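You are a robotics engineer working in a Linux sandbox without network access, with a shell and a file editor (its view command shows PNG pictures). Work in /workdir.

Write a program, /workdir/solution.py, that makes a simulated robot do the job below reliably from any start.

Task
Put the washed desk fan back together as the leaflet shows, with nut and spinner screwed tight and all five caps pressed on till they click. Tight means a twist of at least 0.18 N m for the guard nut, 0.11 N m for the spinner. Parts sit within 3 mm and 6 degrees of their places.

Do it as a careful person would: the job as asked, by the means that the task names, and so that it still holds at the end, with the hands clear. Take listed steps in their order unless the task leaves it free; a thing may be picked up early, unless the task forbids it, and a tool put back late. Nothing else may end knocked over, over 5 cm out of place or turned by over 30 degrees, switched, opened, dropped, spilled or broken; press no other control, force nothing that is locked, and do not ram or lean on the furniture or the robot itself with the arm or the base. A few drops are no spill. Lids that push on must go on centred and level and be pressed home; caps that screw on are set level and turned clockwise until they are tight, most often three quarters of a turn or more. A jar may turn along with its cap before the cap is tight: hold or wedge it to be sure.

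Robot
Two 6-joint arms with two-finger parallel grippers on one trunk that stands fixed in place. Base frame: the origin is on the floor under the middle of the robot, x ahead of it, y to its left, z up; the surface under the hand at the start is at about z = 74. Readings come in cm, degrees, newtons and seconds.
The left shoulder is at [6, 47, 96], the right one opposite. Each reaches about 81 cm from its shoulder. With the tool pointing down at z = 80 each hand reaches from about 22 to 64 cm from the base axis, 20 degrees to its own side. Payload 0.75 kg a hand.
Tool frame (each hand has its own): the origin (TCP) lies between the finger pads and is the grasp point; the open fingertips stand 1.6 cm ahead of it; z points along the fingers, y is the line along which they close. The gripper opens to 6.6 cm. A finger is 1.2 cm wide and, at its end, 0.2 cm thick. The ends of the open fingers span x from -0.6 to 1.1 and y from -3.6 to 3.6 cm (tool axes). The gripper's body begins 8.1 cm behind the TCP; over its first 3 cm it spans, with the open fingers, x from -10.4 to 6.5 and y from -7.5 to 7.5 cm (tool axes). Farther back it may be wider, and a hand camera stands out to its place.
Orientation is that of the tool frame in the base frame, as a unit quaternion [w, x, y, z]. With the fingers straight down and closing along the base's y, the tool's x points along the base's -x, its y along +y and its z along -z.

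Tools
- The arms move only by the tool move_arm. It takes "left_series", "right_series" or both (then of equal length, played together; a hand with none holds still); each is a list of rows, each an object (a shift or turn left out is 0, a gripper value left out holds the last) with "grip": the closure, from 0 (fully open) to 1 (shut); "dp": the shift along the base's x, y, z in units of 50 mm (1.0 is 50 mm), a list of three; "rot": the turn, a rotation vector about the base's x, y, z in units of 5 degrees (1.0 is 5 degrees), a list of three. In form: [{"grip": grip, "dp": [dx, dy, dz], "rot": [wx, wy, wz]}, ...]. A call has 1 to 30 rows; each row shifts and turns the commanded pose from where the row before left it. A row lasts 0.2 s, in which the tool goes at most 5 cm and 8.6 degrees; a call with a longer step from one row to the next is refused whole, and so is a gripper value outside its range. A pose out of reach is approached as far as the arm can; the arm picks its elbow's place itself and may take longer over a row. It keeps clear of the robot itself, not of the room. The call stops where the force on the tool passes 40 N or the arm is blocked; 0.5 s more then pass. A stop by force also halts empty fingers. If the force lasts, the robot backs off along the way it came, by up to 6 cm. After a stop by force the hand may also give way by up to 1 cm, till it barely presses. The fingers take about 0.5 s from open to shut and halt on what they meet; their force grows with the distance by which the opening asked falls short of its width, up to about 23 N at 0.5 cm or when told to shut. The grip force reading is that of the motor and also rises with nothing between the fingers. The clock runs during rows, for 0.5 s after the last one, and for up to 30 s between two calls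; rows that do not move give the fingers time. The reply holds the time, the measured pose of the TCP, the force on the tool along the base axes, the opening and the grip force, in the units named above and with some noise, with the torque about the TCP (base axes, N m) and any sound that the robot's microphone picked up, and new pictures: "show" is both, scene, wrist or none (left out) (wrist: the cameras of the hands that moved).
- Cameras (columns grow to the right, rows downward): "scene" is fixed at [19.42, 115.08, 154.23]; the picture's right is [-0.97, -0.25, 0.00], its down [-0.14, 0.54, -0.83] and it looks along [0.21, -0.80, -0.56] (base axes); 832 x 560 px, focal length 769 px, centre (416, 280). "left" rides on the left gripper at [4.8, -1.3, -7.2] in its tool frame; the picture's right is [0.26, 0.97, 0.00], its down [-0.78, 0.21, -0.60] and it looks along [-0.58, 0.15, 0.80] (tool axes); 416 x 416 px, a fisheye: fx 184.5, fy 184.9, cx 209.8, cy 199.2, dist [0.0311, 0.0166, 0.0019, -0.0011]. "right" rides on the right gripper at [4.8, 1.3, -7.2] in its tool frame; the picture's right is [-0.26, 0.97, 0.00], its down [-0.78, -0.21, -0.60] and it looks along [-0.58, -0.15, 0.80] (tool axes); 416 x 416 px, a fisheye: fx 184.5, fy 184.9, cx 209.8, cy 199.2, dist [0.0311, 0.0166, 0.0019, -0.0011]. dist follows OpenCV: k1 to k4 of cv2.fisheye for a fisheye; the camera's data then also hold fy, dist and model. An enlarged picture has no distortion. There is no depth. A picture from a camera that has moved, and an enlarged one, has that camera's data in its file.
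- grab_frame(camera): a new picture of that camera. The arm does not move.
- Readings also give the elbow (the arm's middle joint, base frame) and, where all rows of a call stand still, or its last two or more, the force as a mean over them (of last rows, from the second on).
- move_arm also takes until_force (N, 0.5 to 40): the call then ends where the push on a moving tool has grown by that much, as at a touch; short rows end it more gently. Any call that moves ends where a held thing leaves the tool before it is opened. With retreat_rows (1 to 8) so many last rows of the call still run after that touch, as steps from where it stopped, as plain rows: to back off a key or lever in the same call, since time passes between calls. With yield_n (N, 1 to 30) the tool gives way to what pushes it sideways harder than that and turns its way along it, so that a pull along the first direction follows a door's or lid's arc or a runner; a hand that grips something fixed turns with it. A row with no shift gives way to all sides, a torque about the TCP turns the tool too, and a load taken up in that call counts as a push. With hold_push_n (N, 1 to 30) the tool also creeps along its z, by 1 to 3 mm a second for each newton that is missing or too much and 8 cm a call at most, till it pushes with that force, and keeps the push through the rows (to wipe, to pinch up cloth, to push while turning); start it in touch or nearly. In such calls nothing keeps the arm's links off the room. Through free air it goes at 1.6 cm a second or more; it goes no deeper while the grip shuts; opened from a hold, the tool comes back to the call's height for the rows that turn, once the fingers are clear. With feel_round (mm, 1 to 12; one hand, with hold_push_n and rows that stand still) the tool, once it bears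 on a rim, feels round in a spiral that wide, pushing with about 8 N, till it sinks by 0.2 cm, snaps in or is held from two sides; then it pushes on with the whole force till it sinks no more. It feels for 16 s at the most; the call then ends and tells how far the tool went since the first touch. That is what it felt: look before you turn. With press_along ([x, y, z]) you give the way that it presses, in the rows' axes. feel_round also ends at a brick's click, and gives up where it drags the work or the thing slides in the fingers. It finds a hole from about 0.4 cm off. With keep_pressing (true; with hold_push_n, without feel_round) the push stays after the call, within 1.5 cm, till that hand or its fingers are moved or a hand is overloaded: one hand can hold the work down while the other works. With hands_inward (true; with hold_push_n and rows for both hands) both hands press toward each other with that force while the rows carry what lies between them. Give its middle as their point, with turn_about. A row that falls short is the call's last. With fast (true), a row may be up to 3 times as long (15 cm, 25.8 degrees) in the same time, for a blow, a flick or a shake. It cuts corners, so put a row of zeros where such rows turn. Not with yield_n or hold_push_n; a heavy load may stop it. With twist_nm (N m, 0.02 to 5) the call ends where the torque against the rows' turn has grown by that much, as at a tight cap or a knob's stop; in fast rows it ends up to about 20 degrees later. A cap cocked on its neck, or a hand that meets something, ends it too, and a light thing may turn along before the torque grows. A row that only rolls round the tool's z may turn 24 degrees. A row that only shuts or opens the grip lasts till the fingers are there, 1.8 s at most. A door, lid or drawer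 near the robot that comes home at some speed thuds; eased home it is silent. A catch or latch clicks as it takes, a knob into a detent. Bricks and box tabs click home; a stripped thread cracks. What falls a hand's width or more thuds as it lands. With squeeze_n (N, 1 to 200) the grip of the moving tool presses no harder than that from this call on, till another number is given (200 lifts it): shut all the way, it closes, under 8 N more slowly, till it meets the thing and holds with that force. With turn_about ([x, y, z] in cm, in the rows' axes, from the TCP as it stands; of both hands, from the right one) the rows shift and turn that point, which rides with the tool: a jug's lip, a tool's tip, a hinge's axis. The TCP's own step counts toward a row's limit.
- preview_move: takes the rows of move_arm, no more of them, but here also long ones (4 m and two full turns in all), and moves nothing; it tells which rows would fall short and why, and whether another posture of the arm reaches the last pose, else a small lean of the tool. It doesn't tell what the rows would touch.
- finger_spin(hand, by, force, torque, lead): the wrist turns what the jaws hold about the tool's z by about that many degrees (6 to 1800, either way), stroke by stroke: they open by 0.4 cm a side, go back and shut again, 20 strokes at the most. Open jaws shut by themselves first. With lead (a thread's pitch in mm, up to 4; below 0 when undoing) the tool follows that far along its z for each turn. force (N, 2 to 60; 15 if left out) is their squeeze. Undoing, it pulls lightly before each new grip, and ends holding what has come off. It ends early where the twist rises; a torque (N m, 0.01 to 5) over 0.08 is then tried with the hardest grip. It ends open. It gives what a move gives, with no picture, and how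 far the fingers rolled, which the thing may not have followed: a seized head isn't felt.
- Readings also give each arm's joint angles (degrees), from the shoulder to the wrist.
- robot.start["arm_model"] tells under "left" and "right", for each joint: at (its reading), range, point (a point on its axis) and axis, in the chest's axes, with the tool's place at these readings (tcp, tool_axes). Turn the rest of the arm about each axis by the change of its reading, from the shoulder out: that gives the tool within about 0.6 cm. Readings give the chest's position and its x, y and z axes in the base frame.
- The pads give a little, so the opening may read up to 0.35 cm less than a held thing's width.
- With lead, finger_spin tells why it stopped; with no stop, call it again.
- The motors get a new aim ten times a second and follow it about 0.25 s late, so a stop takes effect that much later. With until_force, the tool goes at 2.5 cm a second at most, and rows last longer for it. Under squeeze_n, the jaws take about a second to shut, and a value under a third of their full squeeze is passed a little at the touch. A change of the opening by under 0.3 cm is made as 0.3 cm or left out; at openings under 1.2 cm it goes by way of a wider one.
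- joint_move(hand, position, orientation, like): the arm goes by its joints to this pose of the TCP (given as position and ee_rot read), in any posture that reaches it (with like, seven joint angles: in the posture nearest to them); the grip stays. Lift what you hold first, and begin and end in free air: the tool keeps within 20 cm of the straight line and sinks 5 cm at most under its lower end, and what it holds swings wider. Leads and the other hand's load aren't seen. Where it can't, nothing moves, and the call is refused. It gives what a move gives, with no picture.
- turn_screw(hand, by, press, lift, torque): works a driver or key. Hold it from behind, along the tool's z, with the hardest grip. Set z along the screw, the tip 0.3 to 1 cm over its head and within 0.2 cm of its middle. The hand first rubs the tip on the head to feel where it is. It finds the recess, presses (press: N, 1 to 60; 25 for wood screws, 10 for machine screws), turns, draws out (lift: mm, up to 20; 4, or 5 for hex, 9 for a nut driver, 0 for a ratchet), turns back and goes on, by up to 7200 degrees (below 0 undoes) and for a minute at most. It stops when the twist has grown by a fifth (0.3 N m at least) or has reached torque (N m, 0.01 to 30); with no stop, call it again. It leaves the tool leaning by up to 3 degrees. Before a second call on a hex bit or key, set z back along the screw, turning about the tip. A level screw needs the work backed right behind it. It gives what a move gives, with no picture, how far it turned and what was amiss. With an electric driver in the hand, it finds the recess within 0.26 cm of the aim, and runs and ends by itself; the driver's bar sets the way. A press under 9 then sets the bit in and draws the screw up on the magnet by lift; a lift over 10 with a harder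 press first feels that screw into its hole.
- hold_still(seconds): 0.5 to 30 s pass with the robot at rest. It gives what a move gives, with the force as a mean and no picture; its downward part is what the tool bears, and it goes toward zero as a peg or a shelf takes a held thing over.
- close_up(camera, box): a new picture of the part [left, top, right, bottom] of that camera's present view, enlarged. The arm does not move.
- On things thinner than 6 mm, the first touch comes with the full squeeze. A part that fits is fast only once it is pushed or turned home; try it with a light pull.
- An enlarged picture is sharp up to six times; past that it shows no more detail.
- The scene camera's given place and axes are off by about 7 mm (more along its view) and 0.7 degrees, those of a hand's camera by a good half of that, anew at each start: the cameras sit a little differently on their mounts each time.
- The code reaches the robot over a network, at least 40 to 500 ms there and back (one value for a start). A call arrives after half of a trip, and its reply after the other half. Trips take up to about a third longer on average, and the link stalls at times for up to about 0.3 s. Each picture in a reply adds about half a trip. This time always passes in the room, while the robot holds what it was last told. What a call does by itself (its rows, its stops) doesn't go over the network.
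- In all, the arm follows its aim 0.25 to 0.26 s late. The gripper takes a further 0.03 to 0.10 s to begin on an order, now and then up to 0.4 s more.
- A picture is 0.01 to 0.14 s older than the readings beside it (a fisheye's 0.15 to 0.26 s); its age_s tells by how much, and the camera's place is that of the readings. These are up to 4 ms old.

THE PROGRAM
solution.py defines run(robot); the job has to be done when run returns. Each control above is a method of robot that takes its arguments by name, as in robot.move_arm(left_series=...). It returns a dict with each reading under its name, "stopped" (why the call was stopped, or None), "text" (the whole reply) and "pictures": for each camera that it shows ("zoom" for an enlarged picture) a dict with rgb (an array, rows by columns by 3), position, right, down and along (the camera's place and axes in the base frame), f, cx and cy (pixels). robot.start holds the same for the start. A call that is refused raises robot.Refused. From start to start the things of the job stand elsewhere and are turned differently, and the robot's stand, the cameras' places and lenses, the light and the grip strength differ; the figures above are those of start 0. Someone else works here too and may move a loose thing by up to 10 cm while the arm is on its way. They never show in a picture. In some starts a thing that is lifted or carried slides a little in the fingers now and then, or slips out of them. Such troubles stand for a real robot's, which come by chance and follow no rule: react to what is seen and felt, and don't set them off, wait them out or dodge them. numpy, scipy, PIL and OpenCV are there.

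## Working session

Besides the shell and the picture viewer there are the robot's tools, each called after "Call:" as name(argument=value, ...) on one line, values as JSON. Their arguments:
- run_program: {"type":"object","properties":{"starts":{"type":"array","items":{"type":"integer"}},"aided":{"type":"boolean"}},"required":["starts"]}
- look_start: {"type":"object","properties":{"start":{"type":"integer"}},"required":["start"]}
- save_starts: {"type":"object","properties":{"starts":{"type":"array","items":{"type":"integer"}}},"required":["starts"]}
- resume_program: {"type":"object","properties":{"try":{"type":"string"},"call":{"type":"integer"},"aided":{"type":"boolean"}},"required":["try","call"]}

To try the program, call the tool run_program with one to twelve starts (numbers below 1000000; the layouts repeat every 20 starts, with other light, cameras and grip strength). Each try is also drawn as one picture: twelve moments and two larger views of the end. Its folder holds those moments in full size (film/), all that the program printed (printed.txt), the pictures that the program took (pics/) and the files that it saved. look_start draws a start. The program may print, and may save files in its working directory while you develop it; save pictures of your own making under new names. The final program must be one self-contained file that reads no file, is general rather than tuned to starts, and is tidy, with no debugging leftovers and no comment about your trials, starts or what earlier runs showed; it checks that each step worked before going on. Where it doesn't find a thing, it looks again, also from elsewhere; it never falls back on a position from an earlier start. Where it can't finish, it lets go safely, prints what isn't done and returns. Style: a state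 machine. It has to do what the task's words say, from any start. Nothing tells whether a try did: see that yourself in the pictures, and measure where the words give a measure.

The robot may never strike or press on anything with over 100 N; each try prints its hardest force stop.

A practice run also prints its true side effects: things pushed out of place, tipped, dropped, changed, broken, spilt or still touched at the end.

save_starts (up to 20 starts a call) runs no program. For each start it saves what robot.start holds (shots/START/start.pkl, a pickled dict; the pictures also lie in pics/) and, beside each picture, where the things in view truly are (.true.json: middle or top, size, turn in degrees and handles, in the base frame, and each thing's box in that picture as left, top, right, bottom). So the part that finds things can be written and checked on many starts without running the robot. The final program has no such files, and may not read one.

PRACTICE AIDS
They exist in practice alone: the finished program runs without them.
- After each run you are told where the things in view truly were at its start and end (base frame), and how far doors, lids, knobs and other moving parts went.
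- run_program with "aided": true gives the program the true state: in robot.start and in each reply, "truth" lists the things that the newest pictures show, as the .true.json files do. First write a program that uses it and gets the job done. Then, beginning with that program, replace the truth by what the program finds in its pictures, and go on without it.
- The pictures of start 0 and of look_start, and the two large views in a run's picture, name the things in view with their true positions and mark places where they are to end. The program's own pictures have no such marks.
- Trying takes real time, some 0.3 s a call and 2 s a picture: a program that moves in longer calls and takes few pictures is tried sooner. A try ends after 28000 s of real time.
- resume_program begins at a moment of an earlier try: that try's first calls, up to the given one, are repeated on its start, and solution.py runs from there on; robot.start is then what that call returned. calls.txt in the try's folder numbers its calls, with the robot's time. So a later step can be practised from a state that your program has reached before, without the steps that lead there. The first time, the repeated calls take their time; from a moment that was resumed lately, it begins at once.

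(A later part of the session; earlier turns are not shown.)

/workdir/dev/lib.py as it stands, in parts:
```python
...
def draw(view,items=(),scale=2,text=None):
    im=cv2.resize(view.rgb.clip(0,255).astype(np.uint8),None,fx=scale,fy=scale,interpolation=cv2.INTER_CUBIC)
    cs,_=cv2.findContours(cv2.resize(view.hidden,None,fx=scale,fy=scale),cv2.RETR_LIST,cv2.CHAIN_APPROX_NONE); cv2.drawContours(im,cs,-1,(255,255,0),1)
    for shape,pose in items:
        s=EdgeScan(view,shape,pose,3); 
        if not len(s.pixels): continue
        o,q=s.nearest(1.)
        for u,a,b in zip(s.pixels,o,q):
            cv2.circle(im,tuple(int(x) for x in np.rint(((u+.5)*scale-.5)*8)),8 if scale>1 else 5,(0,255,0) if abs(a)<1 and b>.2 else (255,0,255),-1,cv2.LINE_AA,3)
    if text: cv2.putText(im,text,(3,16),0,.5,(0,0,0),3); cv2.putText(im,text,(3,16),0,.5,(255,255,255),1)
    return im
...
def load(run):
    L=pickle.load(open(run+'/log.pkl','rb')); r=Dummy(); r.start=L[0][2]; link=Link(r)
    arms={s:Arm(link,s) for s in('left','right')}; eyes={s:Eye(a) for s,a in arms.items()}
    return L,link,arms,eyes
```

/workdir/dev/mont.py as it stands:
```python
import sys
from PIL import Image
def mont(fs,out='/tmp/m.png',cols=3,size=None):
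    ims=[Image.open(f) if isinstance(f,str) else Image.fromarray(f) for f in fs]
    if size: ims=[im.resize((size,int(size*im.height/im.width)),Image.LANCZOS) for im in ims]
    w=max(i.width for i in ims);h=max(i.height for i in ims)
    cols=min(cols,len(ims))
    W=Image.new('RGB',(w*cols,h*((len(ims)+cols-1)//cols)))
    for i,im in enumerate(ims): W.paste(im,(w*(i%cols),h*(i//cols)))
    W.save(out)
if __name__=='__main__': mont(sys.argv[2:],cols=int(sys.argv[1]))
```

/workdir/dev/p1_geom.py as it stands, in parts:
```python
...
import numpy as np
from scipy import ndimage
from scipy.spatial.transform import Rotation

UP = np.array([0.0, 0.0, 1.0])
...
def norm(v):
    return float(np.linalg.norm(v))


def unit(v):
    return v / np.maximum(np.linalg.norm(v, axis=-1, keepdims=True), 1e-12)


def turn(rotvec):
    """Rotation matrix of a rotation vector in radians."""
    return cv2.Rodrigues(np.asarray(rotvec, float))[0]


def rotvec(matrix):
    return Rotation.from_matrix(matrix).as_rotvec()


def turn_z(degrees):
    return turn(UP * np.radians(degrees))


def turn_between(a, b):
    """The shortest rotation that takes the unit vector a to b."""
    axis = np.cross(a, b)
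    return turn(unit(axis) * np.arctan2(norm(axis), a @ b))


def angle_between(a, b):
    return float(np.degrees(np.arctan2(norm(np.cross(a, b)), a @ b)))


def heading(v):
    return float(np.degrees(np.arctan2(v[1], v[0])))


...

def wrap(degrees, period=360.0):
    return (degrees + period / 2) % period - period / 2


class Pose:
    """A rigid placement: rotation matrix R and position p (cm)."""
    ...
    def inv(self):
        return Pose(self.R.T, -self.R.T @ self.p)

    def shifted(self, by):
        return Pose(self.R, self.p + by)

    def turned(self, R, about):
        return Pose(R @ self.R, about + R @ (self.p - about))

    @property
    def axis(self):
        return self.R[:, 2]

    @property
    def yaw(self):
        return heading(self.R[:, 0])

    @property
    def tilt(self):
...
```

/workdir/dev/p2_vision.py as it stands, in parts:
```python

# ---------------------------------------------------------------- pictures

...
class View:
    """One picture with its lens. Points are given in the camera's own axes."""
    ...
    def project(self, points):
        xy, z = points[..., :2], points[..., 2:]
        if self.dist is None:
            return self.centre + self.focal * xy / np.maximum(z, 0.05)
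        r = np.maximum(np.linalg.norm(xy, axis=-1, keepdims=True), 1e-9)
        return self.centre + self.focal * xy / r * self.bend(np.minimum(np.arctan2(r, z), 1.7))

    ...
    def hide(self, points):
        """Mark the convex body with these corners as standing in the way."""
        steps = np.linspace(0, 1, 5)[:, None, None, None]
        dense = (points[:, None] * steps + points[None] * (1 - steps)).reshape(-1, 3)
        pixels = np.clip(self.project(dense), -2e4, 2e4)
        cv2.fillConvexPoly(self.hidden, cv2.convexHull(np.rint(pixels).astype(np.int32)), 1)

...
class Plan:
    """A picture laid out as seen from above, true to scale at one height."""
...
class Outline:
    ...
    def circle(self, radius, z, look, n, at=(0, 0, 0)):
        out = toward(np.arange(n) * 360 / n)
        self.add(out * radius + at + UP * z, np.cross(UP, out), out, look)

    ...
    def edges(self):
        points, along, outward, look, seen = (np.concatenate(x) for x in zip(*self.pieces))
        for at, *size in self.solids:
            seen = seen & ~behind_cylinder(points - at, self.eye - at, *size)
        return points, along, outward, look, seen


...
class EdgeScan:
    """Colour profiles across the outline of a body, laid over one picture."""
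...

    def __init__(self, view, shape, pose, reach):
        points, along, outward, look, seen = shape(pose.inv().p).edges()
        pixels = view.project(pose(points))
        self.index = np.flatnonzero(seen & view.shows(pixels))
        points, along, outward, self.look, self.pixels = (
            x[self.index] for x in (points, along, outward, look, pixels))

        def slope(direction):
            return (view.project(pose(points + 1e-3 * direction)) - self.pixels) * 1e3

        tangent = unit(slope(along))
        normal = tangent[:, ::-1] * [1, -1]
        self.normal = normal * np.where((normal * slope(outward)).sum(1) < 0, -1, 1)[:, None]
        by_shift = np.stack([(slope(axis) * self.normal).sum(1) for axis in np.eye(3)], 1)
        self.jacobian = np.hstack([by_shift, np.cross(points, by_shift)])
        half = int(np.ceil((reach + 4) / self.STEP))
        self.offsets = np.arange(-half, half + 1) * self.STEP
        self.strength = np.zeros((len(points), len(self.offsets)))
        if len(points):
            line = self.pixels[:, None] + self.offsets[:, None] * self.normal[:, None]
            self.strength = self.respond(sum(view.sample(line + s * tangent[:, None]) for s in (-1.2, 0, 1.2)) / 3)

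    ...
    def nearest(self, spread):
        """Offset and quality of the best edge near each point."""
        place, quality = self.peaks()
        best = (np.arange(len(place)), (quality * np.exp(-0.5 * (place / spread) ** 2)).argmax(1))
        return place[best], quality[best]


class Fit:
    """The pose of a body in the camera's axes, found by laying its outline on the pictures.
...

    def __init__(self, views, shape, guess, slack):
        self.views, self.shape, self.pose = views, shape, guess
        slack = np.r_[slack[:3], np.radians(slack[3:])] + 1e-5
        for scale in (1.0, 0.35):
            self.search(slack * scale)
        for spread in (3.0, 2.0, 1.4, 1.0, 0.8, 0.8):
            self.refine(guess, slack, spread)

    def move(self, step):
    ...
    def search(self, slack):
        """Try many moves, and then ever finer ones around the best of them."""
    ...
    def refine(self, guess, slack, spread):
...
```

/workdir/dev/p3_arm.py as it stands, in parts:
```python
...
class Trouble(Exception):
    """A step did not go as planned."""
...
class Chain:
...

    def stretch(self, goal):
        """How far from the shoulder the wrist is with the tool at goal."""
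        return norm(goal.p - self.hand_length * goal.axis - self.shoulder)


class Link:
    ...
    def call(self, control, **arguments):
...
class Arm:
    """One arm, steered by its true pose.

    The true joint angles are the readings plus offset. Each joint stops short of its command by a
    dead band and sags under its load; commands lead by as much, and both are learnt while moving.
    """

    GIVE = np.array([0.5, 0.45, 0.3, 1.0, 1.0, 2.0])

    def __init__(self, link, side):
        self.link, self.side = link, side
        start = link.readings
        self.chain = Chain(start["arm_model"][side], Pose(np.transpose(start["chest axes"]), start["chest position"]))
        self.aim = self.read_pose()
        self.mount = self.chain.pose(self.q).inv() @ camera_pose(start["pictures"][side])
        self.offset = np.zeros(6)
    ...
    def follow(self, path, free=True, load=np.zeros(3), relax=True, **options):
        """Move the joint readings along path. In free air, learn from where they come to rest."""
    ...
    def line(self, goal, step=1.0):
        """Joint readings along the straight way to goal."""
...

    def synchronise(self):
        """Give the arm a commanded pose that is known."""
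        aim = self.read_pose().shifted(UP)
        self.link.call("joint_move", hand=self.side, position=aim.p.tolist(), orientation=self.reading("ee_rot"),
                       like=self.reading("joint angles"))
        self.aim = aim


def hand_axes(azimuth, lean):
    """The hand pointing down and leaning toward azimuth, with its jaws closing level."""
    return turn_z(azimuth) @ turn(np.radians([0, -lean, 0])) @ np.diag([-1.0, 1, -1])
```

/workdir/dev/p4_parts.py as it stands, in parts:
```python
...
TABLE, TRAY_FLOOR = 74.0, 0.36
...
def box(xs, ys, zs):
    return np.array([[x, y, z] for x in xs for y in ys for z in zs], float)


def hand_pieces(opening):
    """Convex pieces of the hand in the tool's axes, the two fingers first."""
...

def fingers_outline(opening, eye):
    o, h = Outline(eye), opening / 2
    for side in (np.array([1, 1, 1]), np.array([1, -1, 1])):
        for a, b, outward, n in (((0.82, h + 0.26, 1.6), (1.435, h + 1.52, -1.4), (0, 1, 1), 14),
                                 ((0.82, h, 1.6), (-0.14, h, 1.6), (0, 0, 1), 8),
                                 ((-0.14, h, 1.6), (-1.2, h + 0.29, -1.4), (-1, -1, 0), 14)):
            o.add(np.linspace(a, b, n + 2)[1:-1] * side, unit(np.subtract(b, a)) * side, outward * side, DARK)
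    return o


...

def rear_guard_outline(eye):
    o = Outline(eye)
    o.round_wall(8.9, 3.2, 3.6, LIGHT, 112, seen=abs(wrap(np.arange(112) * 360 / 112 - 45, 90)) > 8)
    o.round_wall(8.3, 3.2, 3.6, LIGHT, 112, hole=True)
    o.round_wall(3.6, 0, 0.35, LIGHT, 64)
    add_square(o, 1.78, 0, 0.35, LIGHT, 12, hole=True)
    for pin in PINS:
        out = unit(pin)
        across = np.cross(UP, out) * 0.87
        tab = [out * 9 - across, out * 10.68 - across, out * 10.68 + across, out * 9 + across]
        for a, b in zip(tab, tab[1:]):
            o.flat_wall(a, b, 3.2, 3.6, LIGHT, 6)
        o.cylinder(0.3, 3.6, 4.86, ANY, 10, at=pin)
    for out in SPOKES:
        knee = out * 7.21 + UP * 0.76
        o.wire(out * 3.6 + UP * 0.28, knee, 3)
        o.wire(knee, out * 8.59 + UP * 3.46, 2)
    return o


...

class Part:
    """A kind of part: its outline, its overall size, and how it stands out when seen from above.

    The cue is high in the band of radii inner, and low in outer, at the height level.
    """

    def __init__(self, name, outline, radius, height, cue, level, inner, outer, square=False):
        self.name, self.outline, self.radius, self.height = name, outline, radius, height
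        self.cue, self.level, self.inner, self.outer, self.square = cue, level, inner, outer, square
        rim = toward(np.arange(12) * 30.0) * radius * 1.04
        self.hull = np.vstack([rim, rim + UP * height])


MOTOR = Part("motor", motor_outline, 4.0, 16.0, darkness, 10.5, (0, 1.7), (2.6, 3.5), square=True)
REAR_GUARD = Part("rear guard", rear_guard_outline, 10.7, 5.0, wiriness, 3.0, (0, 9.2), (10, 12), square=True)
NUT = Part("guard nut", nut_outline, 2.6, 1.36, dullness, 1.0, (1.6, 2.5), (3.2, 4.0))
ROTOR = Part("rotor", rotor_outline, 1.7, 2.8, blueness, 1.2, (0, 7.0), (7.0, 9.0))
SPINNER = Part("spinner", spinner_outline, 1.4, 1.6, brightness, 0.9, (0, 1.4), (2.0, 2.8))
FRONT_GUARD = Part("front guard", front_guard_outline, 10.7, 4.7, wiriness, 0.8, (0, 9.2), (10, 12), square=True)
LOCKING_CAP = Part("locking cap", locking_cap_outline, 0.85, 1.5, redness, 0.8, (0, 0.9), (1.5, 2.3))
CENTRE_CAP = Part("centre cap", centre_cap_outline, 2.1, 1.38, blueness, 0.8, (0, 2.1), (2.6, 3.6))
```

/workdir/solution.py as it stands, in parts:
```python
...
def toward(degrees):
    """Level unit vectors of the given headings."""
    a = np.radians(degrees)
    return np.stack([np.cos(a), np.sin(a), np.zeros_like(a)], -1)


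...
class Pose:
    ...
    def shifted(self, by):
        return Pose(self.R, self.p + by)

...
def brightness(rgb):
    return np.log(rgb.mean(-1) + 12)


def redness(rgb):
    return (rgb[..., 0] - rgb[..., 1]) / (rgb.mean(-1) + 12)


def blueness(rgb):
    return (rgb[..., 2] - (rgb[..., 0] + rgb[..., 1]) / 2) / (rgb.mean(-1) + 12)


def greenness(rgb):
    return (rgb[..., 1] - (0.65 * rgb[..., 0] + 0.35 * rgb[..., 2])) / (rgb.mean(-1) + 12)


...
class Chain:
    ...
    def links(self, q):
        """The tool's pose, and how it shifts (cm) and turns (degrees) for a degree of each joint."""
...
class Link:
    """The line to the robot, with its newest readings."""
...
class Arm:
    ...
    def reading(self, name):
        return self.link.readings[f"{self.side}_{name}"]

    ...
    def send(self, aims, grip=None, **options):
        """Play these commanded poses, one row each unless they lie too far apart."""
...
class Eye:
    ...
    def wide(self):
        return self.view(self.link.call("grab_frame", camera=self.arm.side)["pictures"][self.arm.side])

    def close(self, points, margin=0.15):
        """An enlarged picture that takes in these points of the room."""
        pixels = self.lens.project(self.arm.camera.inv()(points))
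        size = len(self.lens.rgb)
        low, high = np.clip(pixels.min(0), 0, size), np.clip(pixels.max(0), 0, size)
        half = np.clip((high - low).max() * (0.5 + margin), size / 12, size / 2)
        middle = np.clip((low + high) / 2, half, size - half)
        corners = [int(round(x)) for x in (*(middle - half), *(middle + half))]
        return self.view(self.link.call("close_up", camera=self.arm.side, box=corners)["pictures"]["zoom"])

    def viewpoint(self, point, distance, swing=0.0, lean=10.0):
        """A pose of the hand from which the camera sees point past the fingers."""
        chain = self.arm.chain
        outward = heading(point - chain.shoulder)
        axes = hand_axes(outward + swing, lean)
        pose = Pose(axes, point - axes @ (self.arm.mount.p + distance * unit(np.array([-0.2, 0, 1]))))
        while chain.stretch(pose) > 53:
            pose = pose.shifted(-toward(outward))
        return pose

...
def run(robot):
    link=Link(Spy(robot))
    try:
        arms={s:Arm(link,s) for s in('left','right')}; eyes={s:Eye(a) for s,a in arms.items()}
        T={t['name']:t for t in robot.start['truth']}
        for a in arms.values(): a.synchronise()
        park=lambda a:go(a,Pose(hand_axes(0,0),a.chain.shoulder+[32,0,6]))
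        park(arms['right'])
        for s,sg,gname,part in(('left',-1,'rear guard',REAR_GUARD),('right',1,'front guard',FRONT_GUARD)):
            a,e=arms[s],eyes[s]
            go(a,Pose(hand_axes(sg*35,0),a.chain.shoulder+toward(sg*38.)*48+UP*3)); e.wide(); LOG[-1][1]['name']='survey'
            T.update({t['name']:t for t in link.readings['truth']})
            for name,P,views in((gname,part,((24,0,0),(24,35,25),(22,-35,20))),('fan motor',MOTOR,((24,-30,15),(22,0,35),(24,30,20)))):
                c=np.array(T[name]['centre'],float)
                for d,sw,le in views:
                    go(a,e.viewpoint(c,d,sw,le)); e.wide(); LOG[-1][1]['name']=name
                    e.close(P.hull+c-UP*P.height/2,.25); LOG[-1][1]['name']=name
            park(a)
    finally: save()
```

```bash
cd /workdir; python3 - <<'E'
p='dev/p2_vision.py'; s=open(p).read()
s=s.replace('''    def __init__(self, view, shape, pose, reach):
        points, along, outward, look, seen = shape(pose.inv().p).edges()
''','''    def __init__(self, view, edges, pose, reach):
        points, along, outward, look, seen = edges
''')
s=s.replace('''        self.views, self.shape, self.pose = views, shape, guess
        slack = np.r_[slack[:3], np.radians(slack[3:])] + 1e-5
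        for scale in (1.0, 0.35):
            self.search(slack * scale)
        for spread in (3.0, 2.0, 1.4, 1.0, 0.8, 0.8):
            self.refine(guess, slack, spread)
''','''        self.views, self.pose = views, guess
        slack = np.r_[slack[:3], np.radians(slack[3:])] + 1e-5
        self.edges = outline(guess.inv().p).edges()
        for scale in (1.0, 0.35):
            self.search(slack * scale)
        for spreads in ((3.0, 2.0, 1.4), (1.0, 0.8, 0.8)):
            self.edges = outline(self.pose.inv().p).edges()
            for spread in spreads:
                self.refine(guess, slack, spread)
''').replace("def __init__(self, views, shape, guess, slack):","def __init__(self, views, outline, guess, slack):").replace("self.shape","self.edges")
open(p,'w').write(s)
p='dev/lib.py'; s=open(p).read()
s=s.replace("EdgeScan(view,shape,pose,3)","EdgeScan(view,shape(pose.inv().p).edges(),pose,3)")
open(p,'w').write(s)
p='dev/p1_geom.py'; s=open(p).read()
s=s.replace("from scipy import ndimage\n","from scipy import ndimage\nfrom scipy.optimize import least_squares\n")
s=s.replace('''    @property
    def axis(self):''','''    def levelled(self):
        return Pose(turn_between(self.axis, UP) @ self.R, self.p)

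    def squared_with(self, other):
        """This pose, turned by the quarter turns that bring it nearest to the other."""
        return self @ Pose(turn_z(90 * round(wrap(other.yaw - self.yaw) / 90)))

    @property
    def axis(self):''')
s=s.replace('''def wrap(''','''def level_distance(a, b):
    return np.linalg.norm((a - b)[..., :2], axis=-1)


def wrap(''')
open(p,'w').write(s)

p='dev/p3_arm.py'; s=open(p).read()
s=s.replace("GIVE = np.array([0.5, 0.45, 0.3, 1.0, 1.0, 2.0])","GIVE = np.array([0.9, 0.22, 0.22, 1.0, 0.55, 2.0])")
s=s.replace('''    def stretch(self, goal):
        """How far from the shoulder the wrist is with the tool at goal."""
        return norm(goal.p - self.hand_length * goal.axis - self.shoulder)
''','''    def posture(self, goal):
        """The angles for goal with the elbow up and the forearm rolled least."""
        swing = wrap(heading(self.to_wrist(goal)) - heading(self.to_wrist(self.tool)))
        return self.solve(goal, [self.rest[0] + self.axes[0, 2] * swing, 30, 80, 0, 60, 0])

    def to_wrist(self, goal):
        return goal.p - self.hand_length * goal.axis - self.shoulder

    def stretch(self, goal):
        """How far from the shoulder the wrist is with the tool at goal."""
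        return norm(self.to_wrist(goal))
''')
s=s.replace('''    def synchronise(self):''','''    def glide(self, goal, step=1.0, **options):
        """Go straight to goal."""
        self.check(self.follow(self.line(goal, step), **options))

    def travel(self, goal, pace=4.0, **options):
        """Go to goal by the shortest way of the joints, easing in and out."""
        start, end = self.q, self.chain.posture(goal) - self.offset
        n = int(max(abs(end - start) * [1.6, 1.6, 1, 1, 1, 1]) / pace) + 2
        shares = np.sin(np.arange(1, n + 1) / n * np.pi / 2) ** 2
        self.check(self.follow(start + shares[:, None] * (end - start), **options))

    def check(self, reply):
        if reply["stopped"]:
            raise Trouble(f"the {self.side} arm {reply['stopped']}")

    def synchronise(self):''')
open(p,'w').write(s)
E
cat > dev/p5_eye.py <<'E'


# ---------------------------------------------------------------- looking

EASY_STRETCH = 53.0


class Eye:
    """The camera on one hand. Poses are given in the room unless said otherwise."""

    def __init__(self, arm):
        self.arm, self.link = arm, arm.link
        self.lens = View(self.link.readings["pictures"][arm.side])
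        fingers = Fit([self.lens], partial(fingers_outline, arm.opening), arm.mount.inv(), [0.4] * 3 + [0.3] * 3)
        if fingers.share > 0.4:
            arm.mount = fingers.pose.inv()

    def view(self, picture):
        view = View(picture)
        for piece in hand_pieces(self.arm.opening)[:4]:
            view.hide(self.arm.mount.inv()(piece))
        return view

    def wide(self):
        return self.view(self.link.call("grab_frame", camera=self.arm.side)["pictures"][self.arm.side])

    def close(self, points, margin=0.12):
        """An enlarged picture that takes in these points."""
        seen = self.arm.camera.inv()(points)
        flat = np.clip(seen[:, :2] / np.maximum(seen[:, 2:], 0.1), -1.8, 1.8)
        middle, half = (flat.min(0) + flat.max(0)) / 2, max(np.ptp(flat, axis=0).max() * (0.5 + margin), 0.19)
        corners = self.lens.project(box(middle[0] + [-half, half], middle[1] + [-half, half], [1])) + 0.5
        frame = [corners[:2, 0].max(), corners[::2, 1].max(), corners[2:, 0].min(), corners[1::2, 1].min()]
        size = len(self.lens.rgb)
        low = np.clip(frame[:2], 0, size - 30)
        frame = np.r_[low, np.clip(frame[2:], low + 30, size)]
        return self.view(self.link.call("close_up", camera=self.arm.side, box=frame.tolist())["pictures"]["zoom"])

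    def viewpoint(self, point, distance, swing=0.0, lean=10.0):
        """A pose of the hand from which the camera sees point past the fingers."""
        chain, past_fingers = self.arm.chain, 12
        outward = heading(point - chain.shoulder)
        place = point - distance * hand_axes(outward + swing, lean + past_fingers)[:, 2]
        while True:
            axes = hand_axes(heading(point - place), angle_between(point - place, -UP) - past_fingers)
            pose = Pose(axes, place - axes @ self.arm.mount.p)
            if chain.stretch(pose) < EASY_STRETCH:
                return pose
            place = place - unit(chain.to_wrist(pose) * [1, 1, 0.3])

    def fit(self, views, outline, guess, slack, yaws=(0,)):
        """The best fit from these turns of the guess; its place is the pose in the room."""
        camera = self.arm.camera
        best = max((Fit(views, outline, camera.inv() @ guess @ Pose(turn_z(yaw)), slack) for yaw in yaws),
                   key=lambda fit: fit.share)
        best.place = camera @ best.pose
        trace(self, views, outline, guess, best)  #dev
        return best

    def recognise(self, part, wide, guess):
        """Fit a part whose place is known roughly, and whose turn not at all."""
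        views = [wide, self.close(guess(part.hull), 0.12 if part.square else 0.3)]
        if not part.square:
            fit = self.fit(views, part.outline, guess, [0.4, 0.4, 0.05, 0.3, 0.3, 0])
            return self.fit(views[1:], part.outline, fit.place, [0.1, 0.1, 0.1, 0.3, 0.3, 0])
        fit = self.fit(views[:1], part.outline, guess, [1.2, 1.2, 1.5, 4, 4, 12], (0, 30, 60))
        fit = self.fit(views, part.outline, fit.place, [0.5, 0.5, 0.8, 3, 3, 5], np.arange(7) * 90 / 7)
        return self.fit(views, part.outline, fit.place, [0.2, 0.2, 0.4, 2, 2, 2])

    def spots(self, part, wide):
        """Where a picture suggests that this part lies, the likeliest place first."""
        floor = TABLE if part is MOTOR else TABLE + TRAY_FLOOR
        places, scores = Plan(wide, self.arm.camera, floor + part.level).spots(part.cue, part.inner, part.outer)
        return places[scores > part.clear] + UP * floor

    def find(self, part, wide, allowed=lambda place: True):
        """The fit of a part that lies in view, or None."""
        for place in list(filter(allowed, self.spots(part, wide)))[:4]:
            fit = self.recognise(part, wide, Pose(p=place))
            if fit.share > 0.62 and fit.count > 40 and fit.place.tilt < 15:
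                return fit
        return None


class Calibration:
    """Finds each arm's joint offsets and the turn of its camera from parts seen from several postures."""

    SPREAD = np.array([1.5, 0.5, 0.5, 3, 1.5, 2.5, 0.3, 0.3, 0.3])

    def __init__(self, arms):
        self.arms, self.mounts = arms, [arm.mount for arm in arms]
        self.landmarks, self.sightings = [], []

    def add(self, arm, fit):
        near = [i for i, mark in enumerate(self.landmarks) if norm(mark.p - fit.place.p) < 6]
        if not near:
            self.landmarks.append(fit.place.levelled())
        index = near[0] if near else len(self.landmarks) - 1
        seen = arm.camera.inv() @ fit.place.squared_with(self.landmarks[index])
        self.sightings.append((self.arms.index(arm), index, arm.q, seen, np.hypot(fit.doubt, [0.04] * 3 + [0.15] * 3)))

    def unpack(self, x):
        of_arms, of_landmarks = x[:18].reshape(2, 9), x[18:].reshape(-1, 4)
        mounts = [mount.turned(turn(np.radians(v[6:])), np.zeros(3)) for mount, v in zip(self.mounts, of_arms)]
        marks = [Pose(mark.R @ turn_z(v[3]), mark.p + v[:3]) for mark, v in zip(self.landmarks, of_landmarks)]
        return of_arms[:, :6], mounts, marks

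    def misfit(self, x):
        offsets, mounts, marks = self.unpack(x)
        errors = [x / np.r_[self.SPREAD, self.SPREAD, [10] * 4 * len(marks)],
                  [(mark.p[2] - TABLE - TRAY_FLOOR / 2) / 0.5 for mark in marks]]
        for a, index, q, seen, doubt in self.sightings:
            error = marks[index].inv() @ self.arms[a].chain.pose(q + offsets[a]) @ mounts[a] @ seen
            errors.append(np.r_[error.p, np.degrees(rotvec(error.R))] / doubt)
        return np.concatenate(errors)

    def solve(self):
        x = np.zeros(18 + 4 * len(self.landmarks))
        for loss in ("soft_l1", "cauchy"):
            x = least_squares(self.misfit, x, loss=loss, f_scale=2.0, max_nfev=25).x
        offsets, mounts, marks = self.unpack(x)
        for arm, offset, mount in zip(self.arms, offsets, mounts):
            arm.offset, arm.mount = offset, mount
        note('calib', x[:9], x[9:18], [np.r_[m.p, m.yaw] for m in marks], 'res', np.sqrt((self.misfit(x)[len(x) + len(marks):].reshape(-1, 6) ** 2).mean(0)))  #dev
        self.landmarks = marks
E
cat > dev/logw.py <<'E'

import pickle,time,traceback,io,base64,zlib
np.set_printoptions(suppress=True,linewidth=200,precision=2)
LOG=[];TRACE=[];BASE=[0];T0=time.time()
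class Spy:
    def __init__(s,r): s.r=r; s.start=r.start; s.Refused=r.Refused; LOG.append(('start',{},r.start))
    def __getattr__(s,n):
        def f(**k):
            r=getattr(s.r,n)(**k); LOG.append((n,k,r))
            if r.get('stopped') or r.get('sound'): note('   !',n,r.get('stopped'),r.get('sound'))
            for t in r.get('truth',[]): TRUTH[t['name']]=t
            return r
        return f
TRUTH={}
def truth(*names):
    for t in next((r['truth'] for n,k,r in LOG[::-1] if r.get('truth')),[]):
        if t['name'] in names: note('   truth',t['name'],t['centre'],t['yaw'],t['tilt'],t['foot_top_z'])
def note(*a): print(f'[{BASE[0]+len(LOG)-1}]',*[round(float(x),2) if isinstance(x,(float,np.floating)) else x for x in a])
def trace(eye,views,outline,guess,fit):
    name=getattr(outline,'func',outline).__name__.replace('_outline','')
    v=views[-1];im=cv2.resize(v.rgb.clip(0,255).astype(np.uint8),None,fx=1.5,fy=1.5,interpolation=cv2.INTER_CUBIC)
    cv2.drawContours(im,cv2.findContours(cv2.resize(v.hidden,None,fx=1.5,fy=1.5),cv2.RETR_LIST,cv2.CHAIN_APPROX_NONE)[0],-1,(255,255,0),1)
    s=EdgeScan(v,fit.edges,fit.pose,3)
    if len(s.pixels):
        for u,a,b in zip(s.pixels,*s.nearest(1.)): cv2.circle(im,tuple(int(x) for x in np.rint(((u+.5)*1.5-.5)*8)),7,(0,255,0) if abs(a)<1 and b>.2 else (255,0,255),-1,cv2.LINE_AA,3)
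    text=f'{BASE[0]+len(LOG)-1} {name} {fit.share:.2f}'
    cv2.putText(im,text,(3,20),0,.7,(0,0,0),4); cv2.putText(im,text,(3,20),0,.7,(255,255,255),1)
    TRACE.append((BASE[0]+len(LOG)-1,name,eye.arm.side,cv2.imencode('.jpg',im[...,::-1])[1].tobytes(),fit.pose.R,fit.pose.p,fit.share,fit.place.R,fit.place.p,eye.arm.mount.R,eye.arm.mount.p))
    note('     fit',name,fit.share,fit.count,fit.place.p,'d',fit.place.p-guess.p,'tilt',fit.place.tilt,'yaw',fit.place.yaw)
def save():
    pickle.dump(LOG,open('log.pkl','wb')); pickle.dump(TRACE,open('trace.pkl','wb')); print('wall',round(time.time()-T0),'cpu',round(time.process_time()))
class Packer(pickle.Pickler):
    def persistent_id(s,o):
        if isinstance(o,Spy): return 'ROBOT'
        if isinstance(o,Part) or (callable(o) and globals().get(getattr(o,'__name__',''),None) is o): return next(k for k,v in globals().items() if v is o)
def snapshot(job,state):
    r=job.link.readings; job.link.readings={k:v for k,v in r.items() if k not in('pictures','truth')}
    with open(f'state_{BASE[0]+len(LOG)-1}_{state}.pkl','wb') as f: Packer(f).dump((job,state,BASE[0]+len(LOG)-1))
    job.link.readings=r; note('=== state',state,'t',r['time_s'])
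def restore(blob,robot):
    class U(pickle.Unpickler):
        def persistent_load(s,k): return robot if k=='ROBOT' else globals()[k]
    job,state,BASE[0]=U(io.BytesIO(zlib.decompress(base64.b64decode(blob)))).load(); job.link.readings.update(robot.start); return job,state
E
```

```text
(no output)
```

```bash
cd /workdir; python3 - <<'E'
p='dev/p4_parts.py'; s=open(p).read()
s=s[:s.index('class Part:')]+'''class Part:
    """A kind of part: its outline, its overall size, and how it stands out when seen from above.

    At the height level, the cue is higher by clear in the band of radii inner than in outer.
    A square part looks the same only after a quarter turn.
    """

    def __init__(self, name, outline, radius, height, cue, level, inner, outer, clear, square=False):
        self.name, self.outline, self.radius, self.height, self.square = name, outline, radius, height, square
        self.cue, self.level, self.inner, self.outer, self.clear = cue, level, inner, outer, clear
        rim = toward(np.arange(12) * 30.0) * radius * 1.04
        self.hull = np.vstack([rim, rim + UP * height])


MOTOR = Part("motor", motor_outline, 4.0, 16.0, darkness, 10.5, (0, 1.7), (2.6, 3.5), 0.3, square=True)
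REAR_GUARD = Part("rear guard", rear_guard_outline, 10.0, 5.0, wiriness, 3.0, (0, 9.2), (10, 12), 0.02, square=True)
NUT = Part("guard nut", nut_outline, 2.6, 1.36, dullness, 1.0, (1.6, 2.5), (3.2, 4.0), 0.25)
ROTOR = Part("rotor", rotor_outline, 1.7, 2.8, blueness, 1.2, (0, 7.0), (7.0, 9.0), 0.2)
SPINNER = Part("spinner", spinner_outline, 1.4, 1.6, brightness, 0.9, (0, 1.4), (2.0, 2.8), 0.15)
FRONT_GUARD = Part("front guard", front_guard_outline, 10.0, 4.7, wiriness, 0.8, (0, 9.2), (10, 12), 0.02, square=True)
LOCKING_CAP = Part("locking cap", locking_cap_outline, 0.85, 1.5, redness, 0.8, (0, 0.9), (1.5, 2.3), 0.4)
CENTRE_CAP = Part("centre cap", centre_cap_outline, 2.1, 1.38, blueness, 0.8, (0, 2.1), (2.6, 3.6), 0.3)
'''
open(p,'w').write(s)
E
cat > dev/p6_hand.py <<'E'


# ---------------------------------------------------------------- handling

def surface(corners, n=4):
    """Points all over the convex body with these corners."""
    steps = np.linspace(0, 0.5, n)[:, None, None, None]
    return np.unique((corners[:, None] * steps + corners[None] * (1 - steps)).reshape(-1, 3), axis=0)


def clearance(points, obstacles):
    """How far these points keep from obstacles, which are columns: x, y, top, radius."""
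    obstacles = np.array([[0, 0, TABLE + 1.4, 1e3], *obstacles])
    beside = level_distance(points[:, None], obstacles[:, :3]) - obstacles[:, 3]
    return float(np.maximum(beside, points[:, None, 2] - obstacles[:, 2]).min())


def grasp_pose(point, azimuth, lean):
    """The hand with its pads across the upright line through point, and its lowest corner at that height."""
    axes = hand_axes(azimuth, lean)
    on_line, lowest = axes @ [0.33 + 0.012 * lean, 0, 1.6], axes @ [0.82, 0, 1.6]
    return Pose(axes, point - [on_line[0], on_line[1], lowest[2]])


class Hand(Arm):
    """An arm with its camera and what it holds: load is that part's pose in the tool's axes."""

    def __init__(self, link, side):
        super().__init__(link, side)
        self.eye = Eye(self)
        self.span = self.opening
        self.part = self.load = None

    def outward(self, point):
        return heading(point - self.chain.shoulder)

    def least_lean(self, point, swing=0.0, stretch=EASY_STRETCH):
        """The lean that it takes to grasp at point."""
        azimuth = self.outward(point) + swing
        return next((lean for lean in range(0, 60, 2)
                     if self.chain.stretch(grasp_pose(point, azimuth, lean)) < stretch), 60)

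    def body(self, opening):
        return np.vstack([surface(piece, 3) for piece in hand_pieces(opening)])

    def raised(self, pose, height):
        """The pose lifted to this height, and drawn in where the arm would stretch too far."""
        limit = max(self.chain.stretch(pose), EASY_STRETCH) + 0.5
        pose = pose.shifted(UP * max(height - pose.p[2], 0))
        while self.chain.stretch(pose) > limit:
            pose = pose.shifted(-0.3 * toward(self.outward(pose.p)))
        return pose

    def go(self, goal, obstacles, **options):
        """Travel to goal, as high up as it takes to pass the obstacles."""
        points = self.body(self.opening)
        if self.part:
            points = np.vstack([points, self.load(surface(self.part.hull, 3))])
        for height in (0, 84, 88, 92, 95, 98, 101, 104):
            up, over = self.raised(self.tool, height), self.raised(goal, height)
            way = np.linspace(self.chain.posture(up), self.chain.posture(over), 14)
            gaps = [clearance(self.chain.pose(q)(points), obstacles) for q in way]
            if min(gaps) > 1.5:
                break
        if norm(up.p - self.tool.p) > 0.1:
            self.glide(up, 1.5)
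        self.travel(over, **options)
        if norm(over.p - goal.p) > 0.1:
            self.glide(goal, 1.5)

    def park(self, obstacles):
        self.go(Pose(hand_axes(0, 0), self.chain.shoulder + [32, 0, 6]), obstacles)

    def nudge(self, goal, body, drop=0.0, spread=0.0):
        """One fine step of a body that rides with the tool: the wrist brings it over goal, the shoulder lowers it."""
        tool, jacobian = self.chain.links(self.q + self.offset)
        now = tool @ body
        moves = jacobian[:3] + np.radians(np.cross(jacobian[3:].T, now.p - tool.p)).T
        level = np.vstack([moves[:2], np.radians(jacobian[5]) * spread])
        step = np.zeros(6)
        step[1] = -drop / moves[2, 1]
        miss = np.r_[(goal.p - now.p)[:2], np.radians(wrap(goal.yaw - now.yaw)) * spread] - level @ step
        wrist = level[:, 3:]
        step[3:] = wrist.T @ np.linalg.solve(wrist @ wrist.T + 0.002 * np.eye(3), miss)
        self.check(self.follow([self.q + step], free=False))

    def settle(self, goal, body=Pose(), spread=0.0, within=0.04):
        """Bring a body that rides with the tool exactly to goal, through free air."""
        tool_goal = goal @ body.inv()
        self.glide(tool_goal.shifted(UP * 0.1), 0.6)
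        for _ in range(5):
            now = self.tool @ body
            above = now.p[2] - goal.p[2]
            off = level_distance(now.p, goal.p) + abs(np.radians(wrap(goal.yaw - now.yaw))) * spread
            note('      settle', now.p - goal.p, wrap(now.yaw - goal.yaw), angle_between(now.axis, goal.axis))  #dev
            if off < within and abs(above) < 0.1:
                break
            self.nudge(goal, body, above if abs(above) > 0.08 else 0, spread)

    def set_jaws(self, opening, **options):
        self.check(self.send([self.aim] * 2, grip=float(np.clip(1 - opening / self.span, 0, 1)), **options))

    def grip(self, part, place, width, squeeze=200):
        """Shut the jaws on a part that lies at place."""
        self.set_jaws(0, squeeze_n=squeeze)
        note('   grip', part.name, self.opening, self.reading('finger_force'))  #dev
        if not width - 0.38 < self.opening < width + 0.35:
            raise Trouble(f"the jaws did not close on the {part.name}")
        self.part, self.load = part, self.tool.inv() @ place

    def release(self, by=1.0):
        self.part = self.load = None
        self.set_jaws(self.opening + by)
E
cat > dev/p7_job.py <<'E'


# ---------------------------------------------------------------- the job

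class Job:
    def __init__(self, robot):
        self.link = Link(robot)
        self.left, self.right = self.hands = [Hand(self.link, side) for side in ("left", "right")]
        self.places = {}
        self.fitted = {}

    def obstacles(self, but=None):
        columns = []
        for part, place in self.places.items():
            if part is not but:
                columns.append([*place(UP * part.height), part.radius])
        return columns

    def search(self, hand, part):
        """Look for a part from one place after another."""
        inward = -np.sign(hand.chain.shoulder[1])
        views = [Pose(hand_axes(inward * a, lean), hand.chain.shoulder + toward(inward * a) * reach + UP * 4)
                 for a, reach, lean in ((30, 48, 0), (48, 50, 5), (15, 46, 0), (62, 48, 0), (40, 36, 0))]
        if part is MOTOR:
            views = views[1:] + views[:1]
        if part in self.places:
            views.insert(0, hand.eye.viewpoint(self.places[part](UP * part.height / 2), 24, 0, 0))
        for view in views:
            hand.go(view, self.obstacles())
            fit = hand.eye.find(part, hand.eye.wide())
            if fit:
                self.places[part] = fit.place
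                return fit
        raise Trouble(f"the {part.name} is not to be found")

    def survey(self):
        for hand in self.hands:
            hand.synchronise()
        calibration = Calibration(self.hands)
        for hand, other, guard in ((self.right, self.left, FRONT_GUARD), (self.left, self.right, REAR_GUARD)):
            other.park(self.obstacles())
            for part, views in ((guard, ((35, 25), (-35, 20), (0, -5))), (MOTOR, ((-30, 15), (0, 35), (30, 20)))):
                calibration.add(hand, self.search(hand, part))
                for swing, lean in views:
                    hand.go(hand.eye.viewpoint(self.places[part](UP * part.height / 2), 23, swing, lean), self.obstacles())
                    wide = hand.eye.wide()
                    guess = self.places[part]
                    spots = [p for p in hand.eye.spots(part, wide) if level_distance(p, guess.p) < 5]
                    views = [wide, hand.eye.close(guess(part.hull))]
                    fit = hand.eye.fit(views[:1], part.outline, guess, [1, 1, 1, 3, 3, 2])
                    fit = hand.eye.fit(views, part.outline, fit.place, [0.3, 0.3, 0.5, 2, 2, 2])
                    if fit.share < 0.66 and spots:
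                        fit = hand.eye.recognise(part, wide, Pose(p=spots[0]))
                    if fit.share > 0.62:
                        calibration.add(hand, fit)
                calibration.solve()
                self.places[part] = min(calibration.landmarks, key=lambda mark: norm(mark.p - self.places[part].p))
        truth('fan motor', 'rear guard', 'front guard')  #dev
        return "bring_fan"

    def working_place(self, hand):
        """A free spot on the table where both hands reach the fan with ease."""
        fan = self.places[MOTOR].p
        hand.go(hand.eye.viewpoint(fan - [10, 0, 0], 30, 0, -5), self.obstacles())
        plan = Plan(hand.eye.wide(), hand.camera, TABLE)
        rgb = cv2.GaussianBlur(plan.rgb, (0, 0), 1.0)
        away = level_distance(plan.PLACES, fan)
        table = np.median(rgb[plan.seen & (abs(away - 8.5) < 1)], 0)
        taken = ((greenness(rgb) > greenness(table) + 0.12) | (redness(rgb) > redness(table) + 0.18)
                 | (blueness(rgb) > blueness(table) + 0.3) | (brightness(rgb) < brightness(table) - 1.0) | ~plan.seen)
        room = ndimage.distance_transform_edt(~taken | (away < 8.5)) * plan.CELL
        reach = np.maximum(level_distance(plan.PLACES, self.left.chain.shoulder),
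                           level_distance(plan.PLACES, self.right.chain.shoulder) + 6)
        cost = np.where(room > 7.8, np.maximum(reach, 58) + 0.1 * away - 0.2 * np.minimum(room, 11), np.inf) + 100 * (away > 25)
        best = np.unravel_index(cost.argmin(), cost.shape)
        im = plan.rgb.astype(np.uint8); im[taken] //= 2; cv2.circle(im, (int(best[1]), int(best[0])), 29, (255, 0, 0)); cv2.imwrite('place.png', im[::-1, ::-1, ::-1])  #dev
        return plan.PLACES[best] + UP * fan[2]

    def sight(self, hand, part, guess, slack=(0.3, 0.3, 0.2, 0.5, 0.5, 2), least=0.55, wide=True):
        views = [hand.eye.wide()] * wide + [hand.eye.close(guess(part.hull))]
        fit = hand.eye.fit(views, part.outline, guess, slack)
        if fit.share < least:
            raise Trouble(f"the {part.name} is not where it was")
        return fit.place

    def bring_fan(self):
        fan = self.places[MOTOR]
        hand, other = sorted(self.hands, key=lambda h: level_distance(h.chain.shoulder, fan.p))
        other.park(self.obstacles())
        spot = self.working_place(hand)
        goal = Pose(turn_z(self.right.outward(spot)), spot).squared_with(fan)
        spin = wrap(goal.yaw - fan.yaw)
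        azimuth = hand.outward(fan.p)
        lean = max(hand.least_lean(fan(UP * 14), 0, 52), hand.least_lean(goal(UP * 14), azimuth + spin - hand.outward(spot), 52))
        note('bring', hand.side, fan.p, goal.p, spin, lean)  #dev
        hand.go(grasp_pose(fan(UP * 17) - 2 * toward(azimuth), azimuth, lean), self.obstacles())
        fan = self.sight(hand, MOTOR, fan)
        hand.set_jaws(3)
        hand.settle(grasp_pose(fan(UP * 12.5), azimuth, lean), within=0.08)
        hand.grip(MOTOR, fan, 0.8)
        weight = -7 * UP
        for place in (fan.shifted(UP * 0.9), goal.shifted(UP * 0.9), goal.shifted(UP * 0.1)):
            hand.glide(place @ hand.load.inv(), 0.4, free=False, load=-weight)
            note('carry', (hand.tool @ hand.load).p, hand.reading('force'), hand.opening); truth('fan motor')  #dev
        hand.glide(goal @ hand.load.inv(), 0.1, free=False)
        hand.release(6)
        hand.glide(hand.tool.shifted(UP * 4.5 - 2 * toward(azimuth + spin)))
        self.places[MOTOR] = self.sight(hand, MOTOR, goal, [0.6, 0.6, 0.1, 0.5, 0.5, 6])
        truth('fan motor')  #dev
        return "rear_guard"

    def rear_guard(self):
        hand = self.left
        self.right.park(self.obstacles())
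        fan = self.places[MOTOR]
        hand.go(hand.eye.viewpoint(fan(UP * 10), 17, 0, 10), self.obstacles())
        fan = self.places[MOTOR] = self.sight(hand, MOTOR, fan)
        guard = self.search(hand, REAR_GUARD).place

        def awkward(angle):
            return max(abs(wrap(guard.yaw + angle - hand.outward(guard.p) - 180)),
                       abs(wrap(fan.yaw + angle - hand.outward(fan.p), 90)))

        angle = min((a for a in (np.arange(28) + 0.5) * 360 / 28 if abs(wrap(a - 45, 90)) > 20), key=awkward)
        grasp = grasp_pose(toward(angle) * 8.6 + UP * 2.7, angle - 90, 0)
        seat = Pose(turn_z(fan.yaw), fan(UP * 10)).squared_with(Pose(turn_z(hand.outward(fan.p) + 180 - angle)))
        note('rear', angle, awkward(angle), grasp.inv().p)  #dev
        hand.set_jaws(1.8)
        hand.go((guard @ grasp).shifted(UP * 5), self.obstacles())
        guard = self.sight(hand, REAR_GUARD, guard).levelled()
        hand.settle(guard @ grasp, within=0.08)
        hand.grip(REAR_GUARD, guard, 0.6)
        del self.places[REAR_GUARD]
        hand.glide(hand.tool.shifted(UP * 3), 0.5)
        slack = [0.3, 0.3, 0.6, 4, 4, 2]
        hand.load = hand.tool.inv() @ self.sight(hand, REAR_GUARD, hand.tool @ hand.load, slack)
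        truth('rear guard')  #dev
        hand.go(seat.shifted(UP * 7) @ hand.load.inv(), self.obstacles())
        for height in (2.6, 0.7):
            hand.load = hand.tool.inv() @ self.sight(hand, REAR_GUARD, hand.tool @ hand.load, slack)
            hand.settle(seat.shifted(UP * height), hand.load, 2.0)
            truth('rear guard', 'fan motor')  #dev
        hand.load = hand.tool.inv() @ self.sight(hand, REAR_GUARD, hand.tool @ hand.load, slack)
        self.sight(hand, MOTOR, fan, [0.1, 0.1, 0.05, 0.2, 0.2, 0.2], 0)
        for _ in range(5):
            hand.nudge(seat, hand.load, 0.2, 2.0)
            note('down', (hand.tool @ hand.load).p - seat.p, hand.reading('force'))  #dev
        self.sight(hand, REAR_GUARD, hand.tool @ hand.load, slack)
        truth('rear guard', 'fan motor')  #dev
        hand.release()
        hand.glide(hand.tool.shifted(UP * 5))
        self.places[REAR_GUARD] = self.sight(hand, REAR_GUARD, seat, slack)
        truth('rear guard', 'fan motor')  #dev
        return "done"


def run(robot):
    job, state = restore(BLOB, Spy(robot)) if BLOB else (Job(Spy(robot)), "survey")
    try:
        while state != "done":
            snapshot(job, state)
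            state = getattr(job, state)()
        snapshot(job, state)
    except Exception:
        traceback.print_exc()
    save()
E
cat > dev/mk.py <<'E'
#!/usr/bin/env python3
"""mk.py [state.pkl [state name]] -> dev build"""
import sys,glob,base64,zlib,py_compile
parts=sorted(glob.glob('/workdir/dev/p[1-9]_*.py'))
src=[open(f).read() for f in parts]
blob=base64.b64encode(zlib.compress(open(sys.argv[1],'rb').read())).decode() if len(sys.argv)>1 else ''
s=''.join(src[:4])+open('/workdir/dev/logw.py').read()+f'BLOB={blob!r}\nFORCE={sys.argv[2] if len(sys.argv)>2 else None!r}\n'+''.join(src[4:])
open('/workdir/solution.py','w').write(s); py_compile.compile('/workdir/solution.py',doraise=True); print('built',len(s))
E
chmod +x dev/mk.py; sed -i 's/job.link.readings.update(robot.start); return job,state/job.link.readings.update(robot.start); return job,FORCE or state/' dev/logw.py
sed -i 's/^def snapshot(job,state):/def snapshot(job,state):\n    for h in job.hands: h.eye.lens.rgb=np.zeros((416,1),np.uint8)/' dev/logw.py
dev/mk.py
```

```text
built 55523
```

Call:
run_program(starts=[25], aided=true)

```text
start 25: the program ran to its end; ended at 223 s after 122 calls; force stops 0; side effects: none; picture: runs/011_start25/film.png
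truly, at the start (base frame, cm): fan motor middle [47.7, 0.9, 82.0], turned -96.0 degrees; rear guard middle [57.9, 23.2, 76.9], turned -90.0 degrees; fan rotor middle [41.0, 29.1, 75.8], turned -90.0 degrees; front guard middle [56.1, -25.1, 76.7], turned -89.0 degrees; guard nut middle [42.9, 16.8, 75.1], turned -90.0 degrees; spinner middle [42.1, -18.8, 75.2], turned -89.0 degrees; centre cap middle [35.6, -19.9, 75.1], turned -89.0 degrees; locking cap middle [42.2, -26.8, 75.1], turned -89.0 degrees; locking cap middle [42.2, -32.8, 75.1], turned -89.0 degrees; locking cap middle [36.2, -26.9, 75.1], turned -89.0 degrees; locking cap middle [36.2, -32.9, 75.1], turned -89.0 degrees; guard tray middle [48.7, -27.2, 74.7], turned -89.0 degrees; rotor tray middle [50.4, 25.7, 74.7], turned -90.0 degrees
truly, at the end (base frame, cm): fan motor middle [36.1, -1.5, 82.0], turned -122.0 degrees; rear guard middle [36.1, -1.6, 86.5], turned -121.0 degrees; fan rotor middle [41.0, 29.1, 75.8], turned -90.0 degrees; front guard middle [56.1, -25.1, 76.7], turned -89.0 degrees; guard nut middle [42.9, 16.8, 75.1], turned -90.0 degrees; spinner middle [42.1, -18.8, 75.2], turned -89.0 degrees; centre cap middle [35.6, -19.9, 75.1], turned -89.0 degrees; locking cap middle [42.2, -26.8, 75.1], turned -89.0 degrees; locking cap middle [42.2, -32.8, 75.1], turned -89.0 degrees; locking cap middle [36.2, -26.9, 75.1], turned -89.0 degrees; locking cap middle [36.2, -32.9, 75.1], turned -89.0 degrees; rotor tray middle [50.4, 25.7, 74.7], turned -90.0 degrees; guard tray middle [48.7, -27.2, 74.7], turned -89.0 degrees; polish tin middle [40.0, -75.0, 75.6], turned -90.0 degrees; steel wool box middle [49.0, -74.0, 76.0], turned -93.0 degrees; orange cloth middle [71.3,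 -57.0, 76.6], its own corners [[78.7, -60.7, 74.3], [70.4, -52.2, 74.3], [61.6, -51.5, 74.3], [71.2, -69.4, 74.3]], 28% lying open
07 -1.42 73.87] d [ 0.03 -0.04  0.01] tilt 0.26 yaw 148.34
[82]      fit rear_guard 0.92 779 [57.84 23.05 74.43] d [-0.16  0.05  0.07] tilt 0.18 yaw -0.5
[82]      fit rear_guard 0.89 1566 [57.81 23.1  74.4 ] d [-0.03  0.05 -0.02] tilt 0.05 yaw -0.49
[82]      fit rear_guard 0.89 1566 [57.81 23.1  74.4 ] d [-0.  0.  0.] tilt 0.05 yaw -0.49
[82] rear 160.71 7.18 [ 0.33 -8.6   4.3 ]
[86]      fit rear_guard 0.93 1076 [57.85 23.15 74.47] d [0.04 0.05 0.06] tilt 0.18 yaw -0.41
[87]       settle [ 0.14 -0.01  0.13] 0.05 0.56
[88]       settle [-0.04 -0.01 -0.09] -0.05 0.38
[89]    grip rear guard 0.44 21.0
[92]      fit rear_guard 0.91 832 [57.89 23.63 76.62] d [-0.04  0.48 -0.37] tilt 2.37 yaw 2.73
[92]    truth rear guard [58.1, 23.6, 79.1] -87.0 3 [76.0, 82.1]
[97]      fit rear_guard 0.79 840 [35.95 -1.34 90.73] d [-0.02  0.02 -0.09] tilt 0.72 yaw -31.52
[98]       settle [-0.01 -0.1   0.07] -0.08 0.1
[99]       settle [0.02 0.02 0.05] -0.04 0.2
[99]    truth fan motor [36.1, -1.5, 82.0] -122.0 0 [74.0, 90.0]
[99]    truth rear guard [36.2, -1.5, 89.1] -122.0 0 [86.5, 91.7]
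[101]      fit rear_guard 0.8 846 [36.08 -1.43 86.5 ] d [-0.01  0.01 -0.02] tilt 0.37 yaw -31.72
[102]       settle [ 0.01 -0.1   0.23] 0.1 0.18
[103]       settle [ 0.07  0.02 -0.04] 0.16 0.19
[104]       settle [ 0.05  0.05 -0.04] 0.16 0.26
[105]       settle [ 0.06  0.03 -0.01] 0.15 0.21
[106]       settle [0.06 0.02 0.01] 0.15 0.2
[107]    truth fan motor [36.1, -1.5, 82.0] -122.0 0 [74.0, 90.0]
[107]    truth rear guard [36.2, -1.6, 87.1] -122.0 1 [84.5, 89.7]
[109]      fit rear_guard 0.81 877 [36.12 -1.45 84.56] d [-0.01  0.02 -0.04] tilt 0.45 yaw -31.51
[111]      fit motor 0.61 734 [36.11 -1.45 73.9 ] d [ 0.04 -0.03  0.04] tilt 0.13 yaw 148.31
[112] down [-0.04  0.01  0.35] [3.1, -4.5, -0.8]
[113] down [ 0.01 -0.04  0.35] [-0.6, -0.3, -0.8]
[114] down [ 0.   -0.07  0.23] [4.1, -6.5, 0.5]
[115] down [0.01 0.05 0.07] [-2.2, 4.0, -1.6]
[116] down [-0.04  0.03  0.02] [-1.8, 2.7, 0.2]
[118]      fit rear_guard 0.79 843 [36.04 -1.44 83.93] d [ 0.01 -0.01  0.05] tilt 0.44 yaw -31.47
[118]    truth fan motor [36.1, -1.5, 82.0] -122.0 0 [74.0, 90.0]
[118]    truth rear guard [36.1, -1.6, 86.5] -122.0 0 [83.9, 89.1]
[122]      fit rear_guard 0.84 1137 [36.   -1.47 83.91] d [-0.07 -0.    0.04] tilt 0.25 yaw -31.35
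[122]    truth fan motor [36.1, -1.5, 82.0] -122.0 0 [74.0, 90.0]
[122]    truth rear guard [36.1, -1.6, 86.5] -121.0 0 [84.0, 89.0]
[122] === state done t 223.1
wall 252 cpu 41
```

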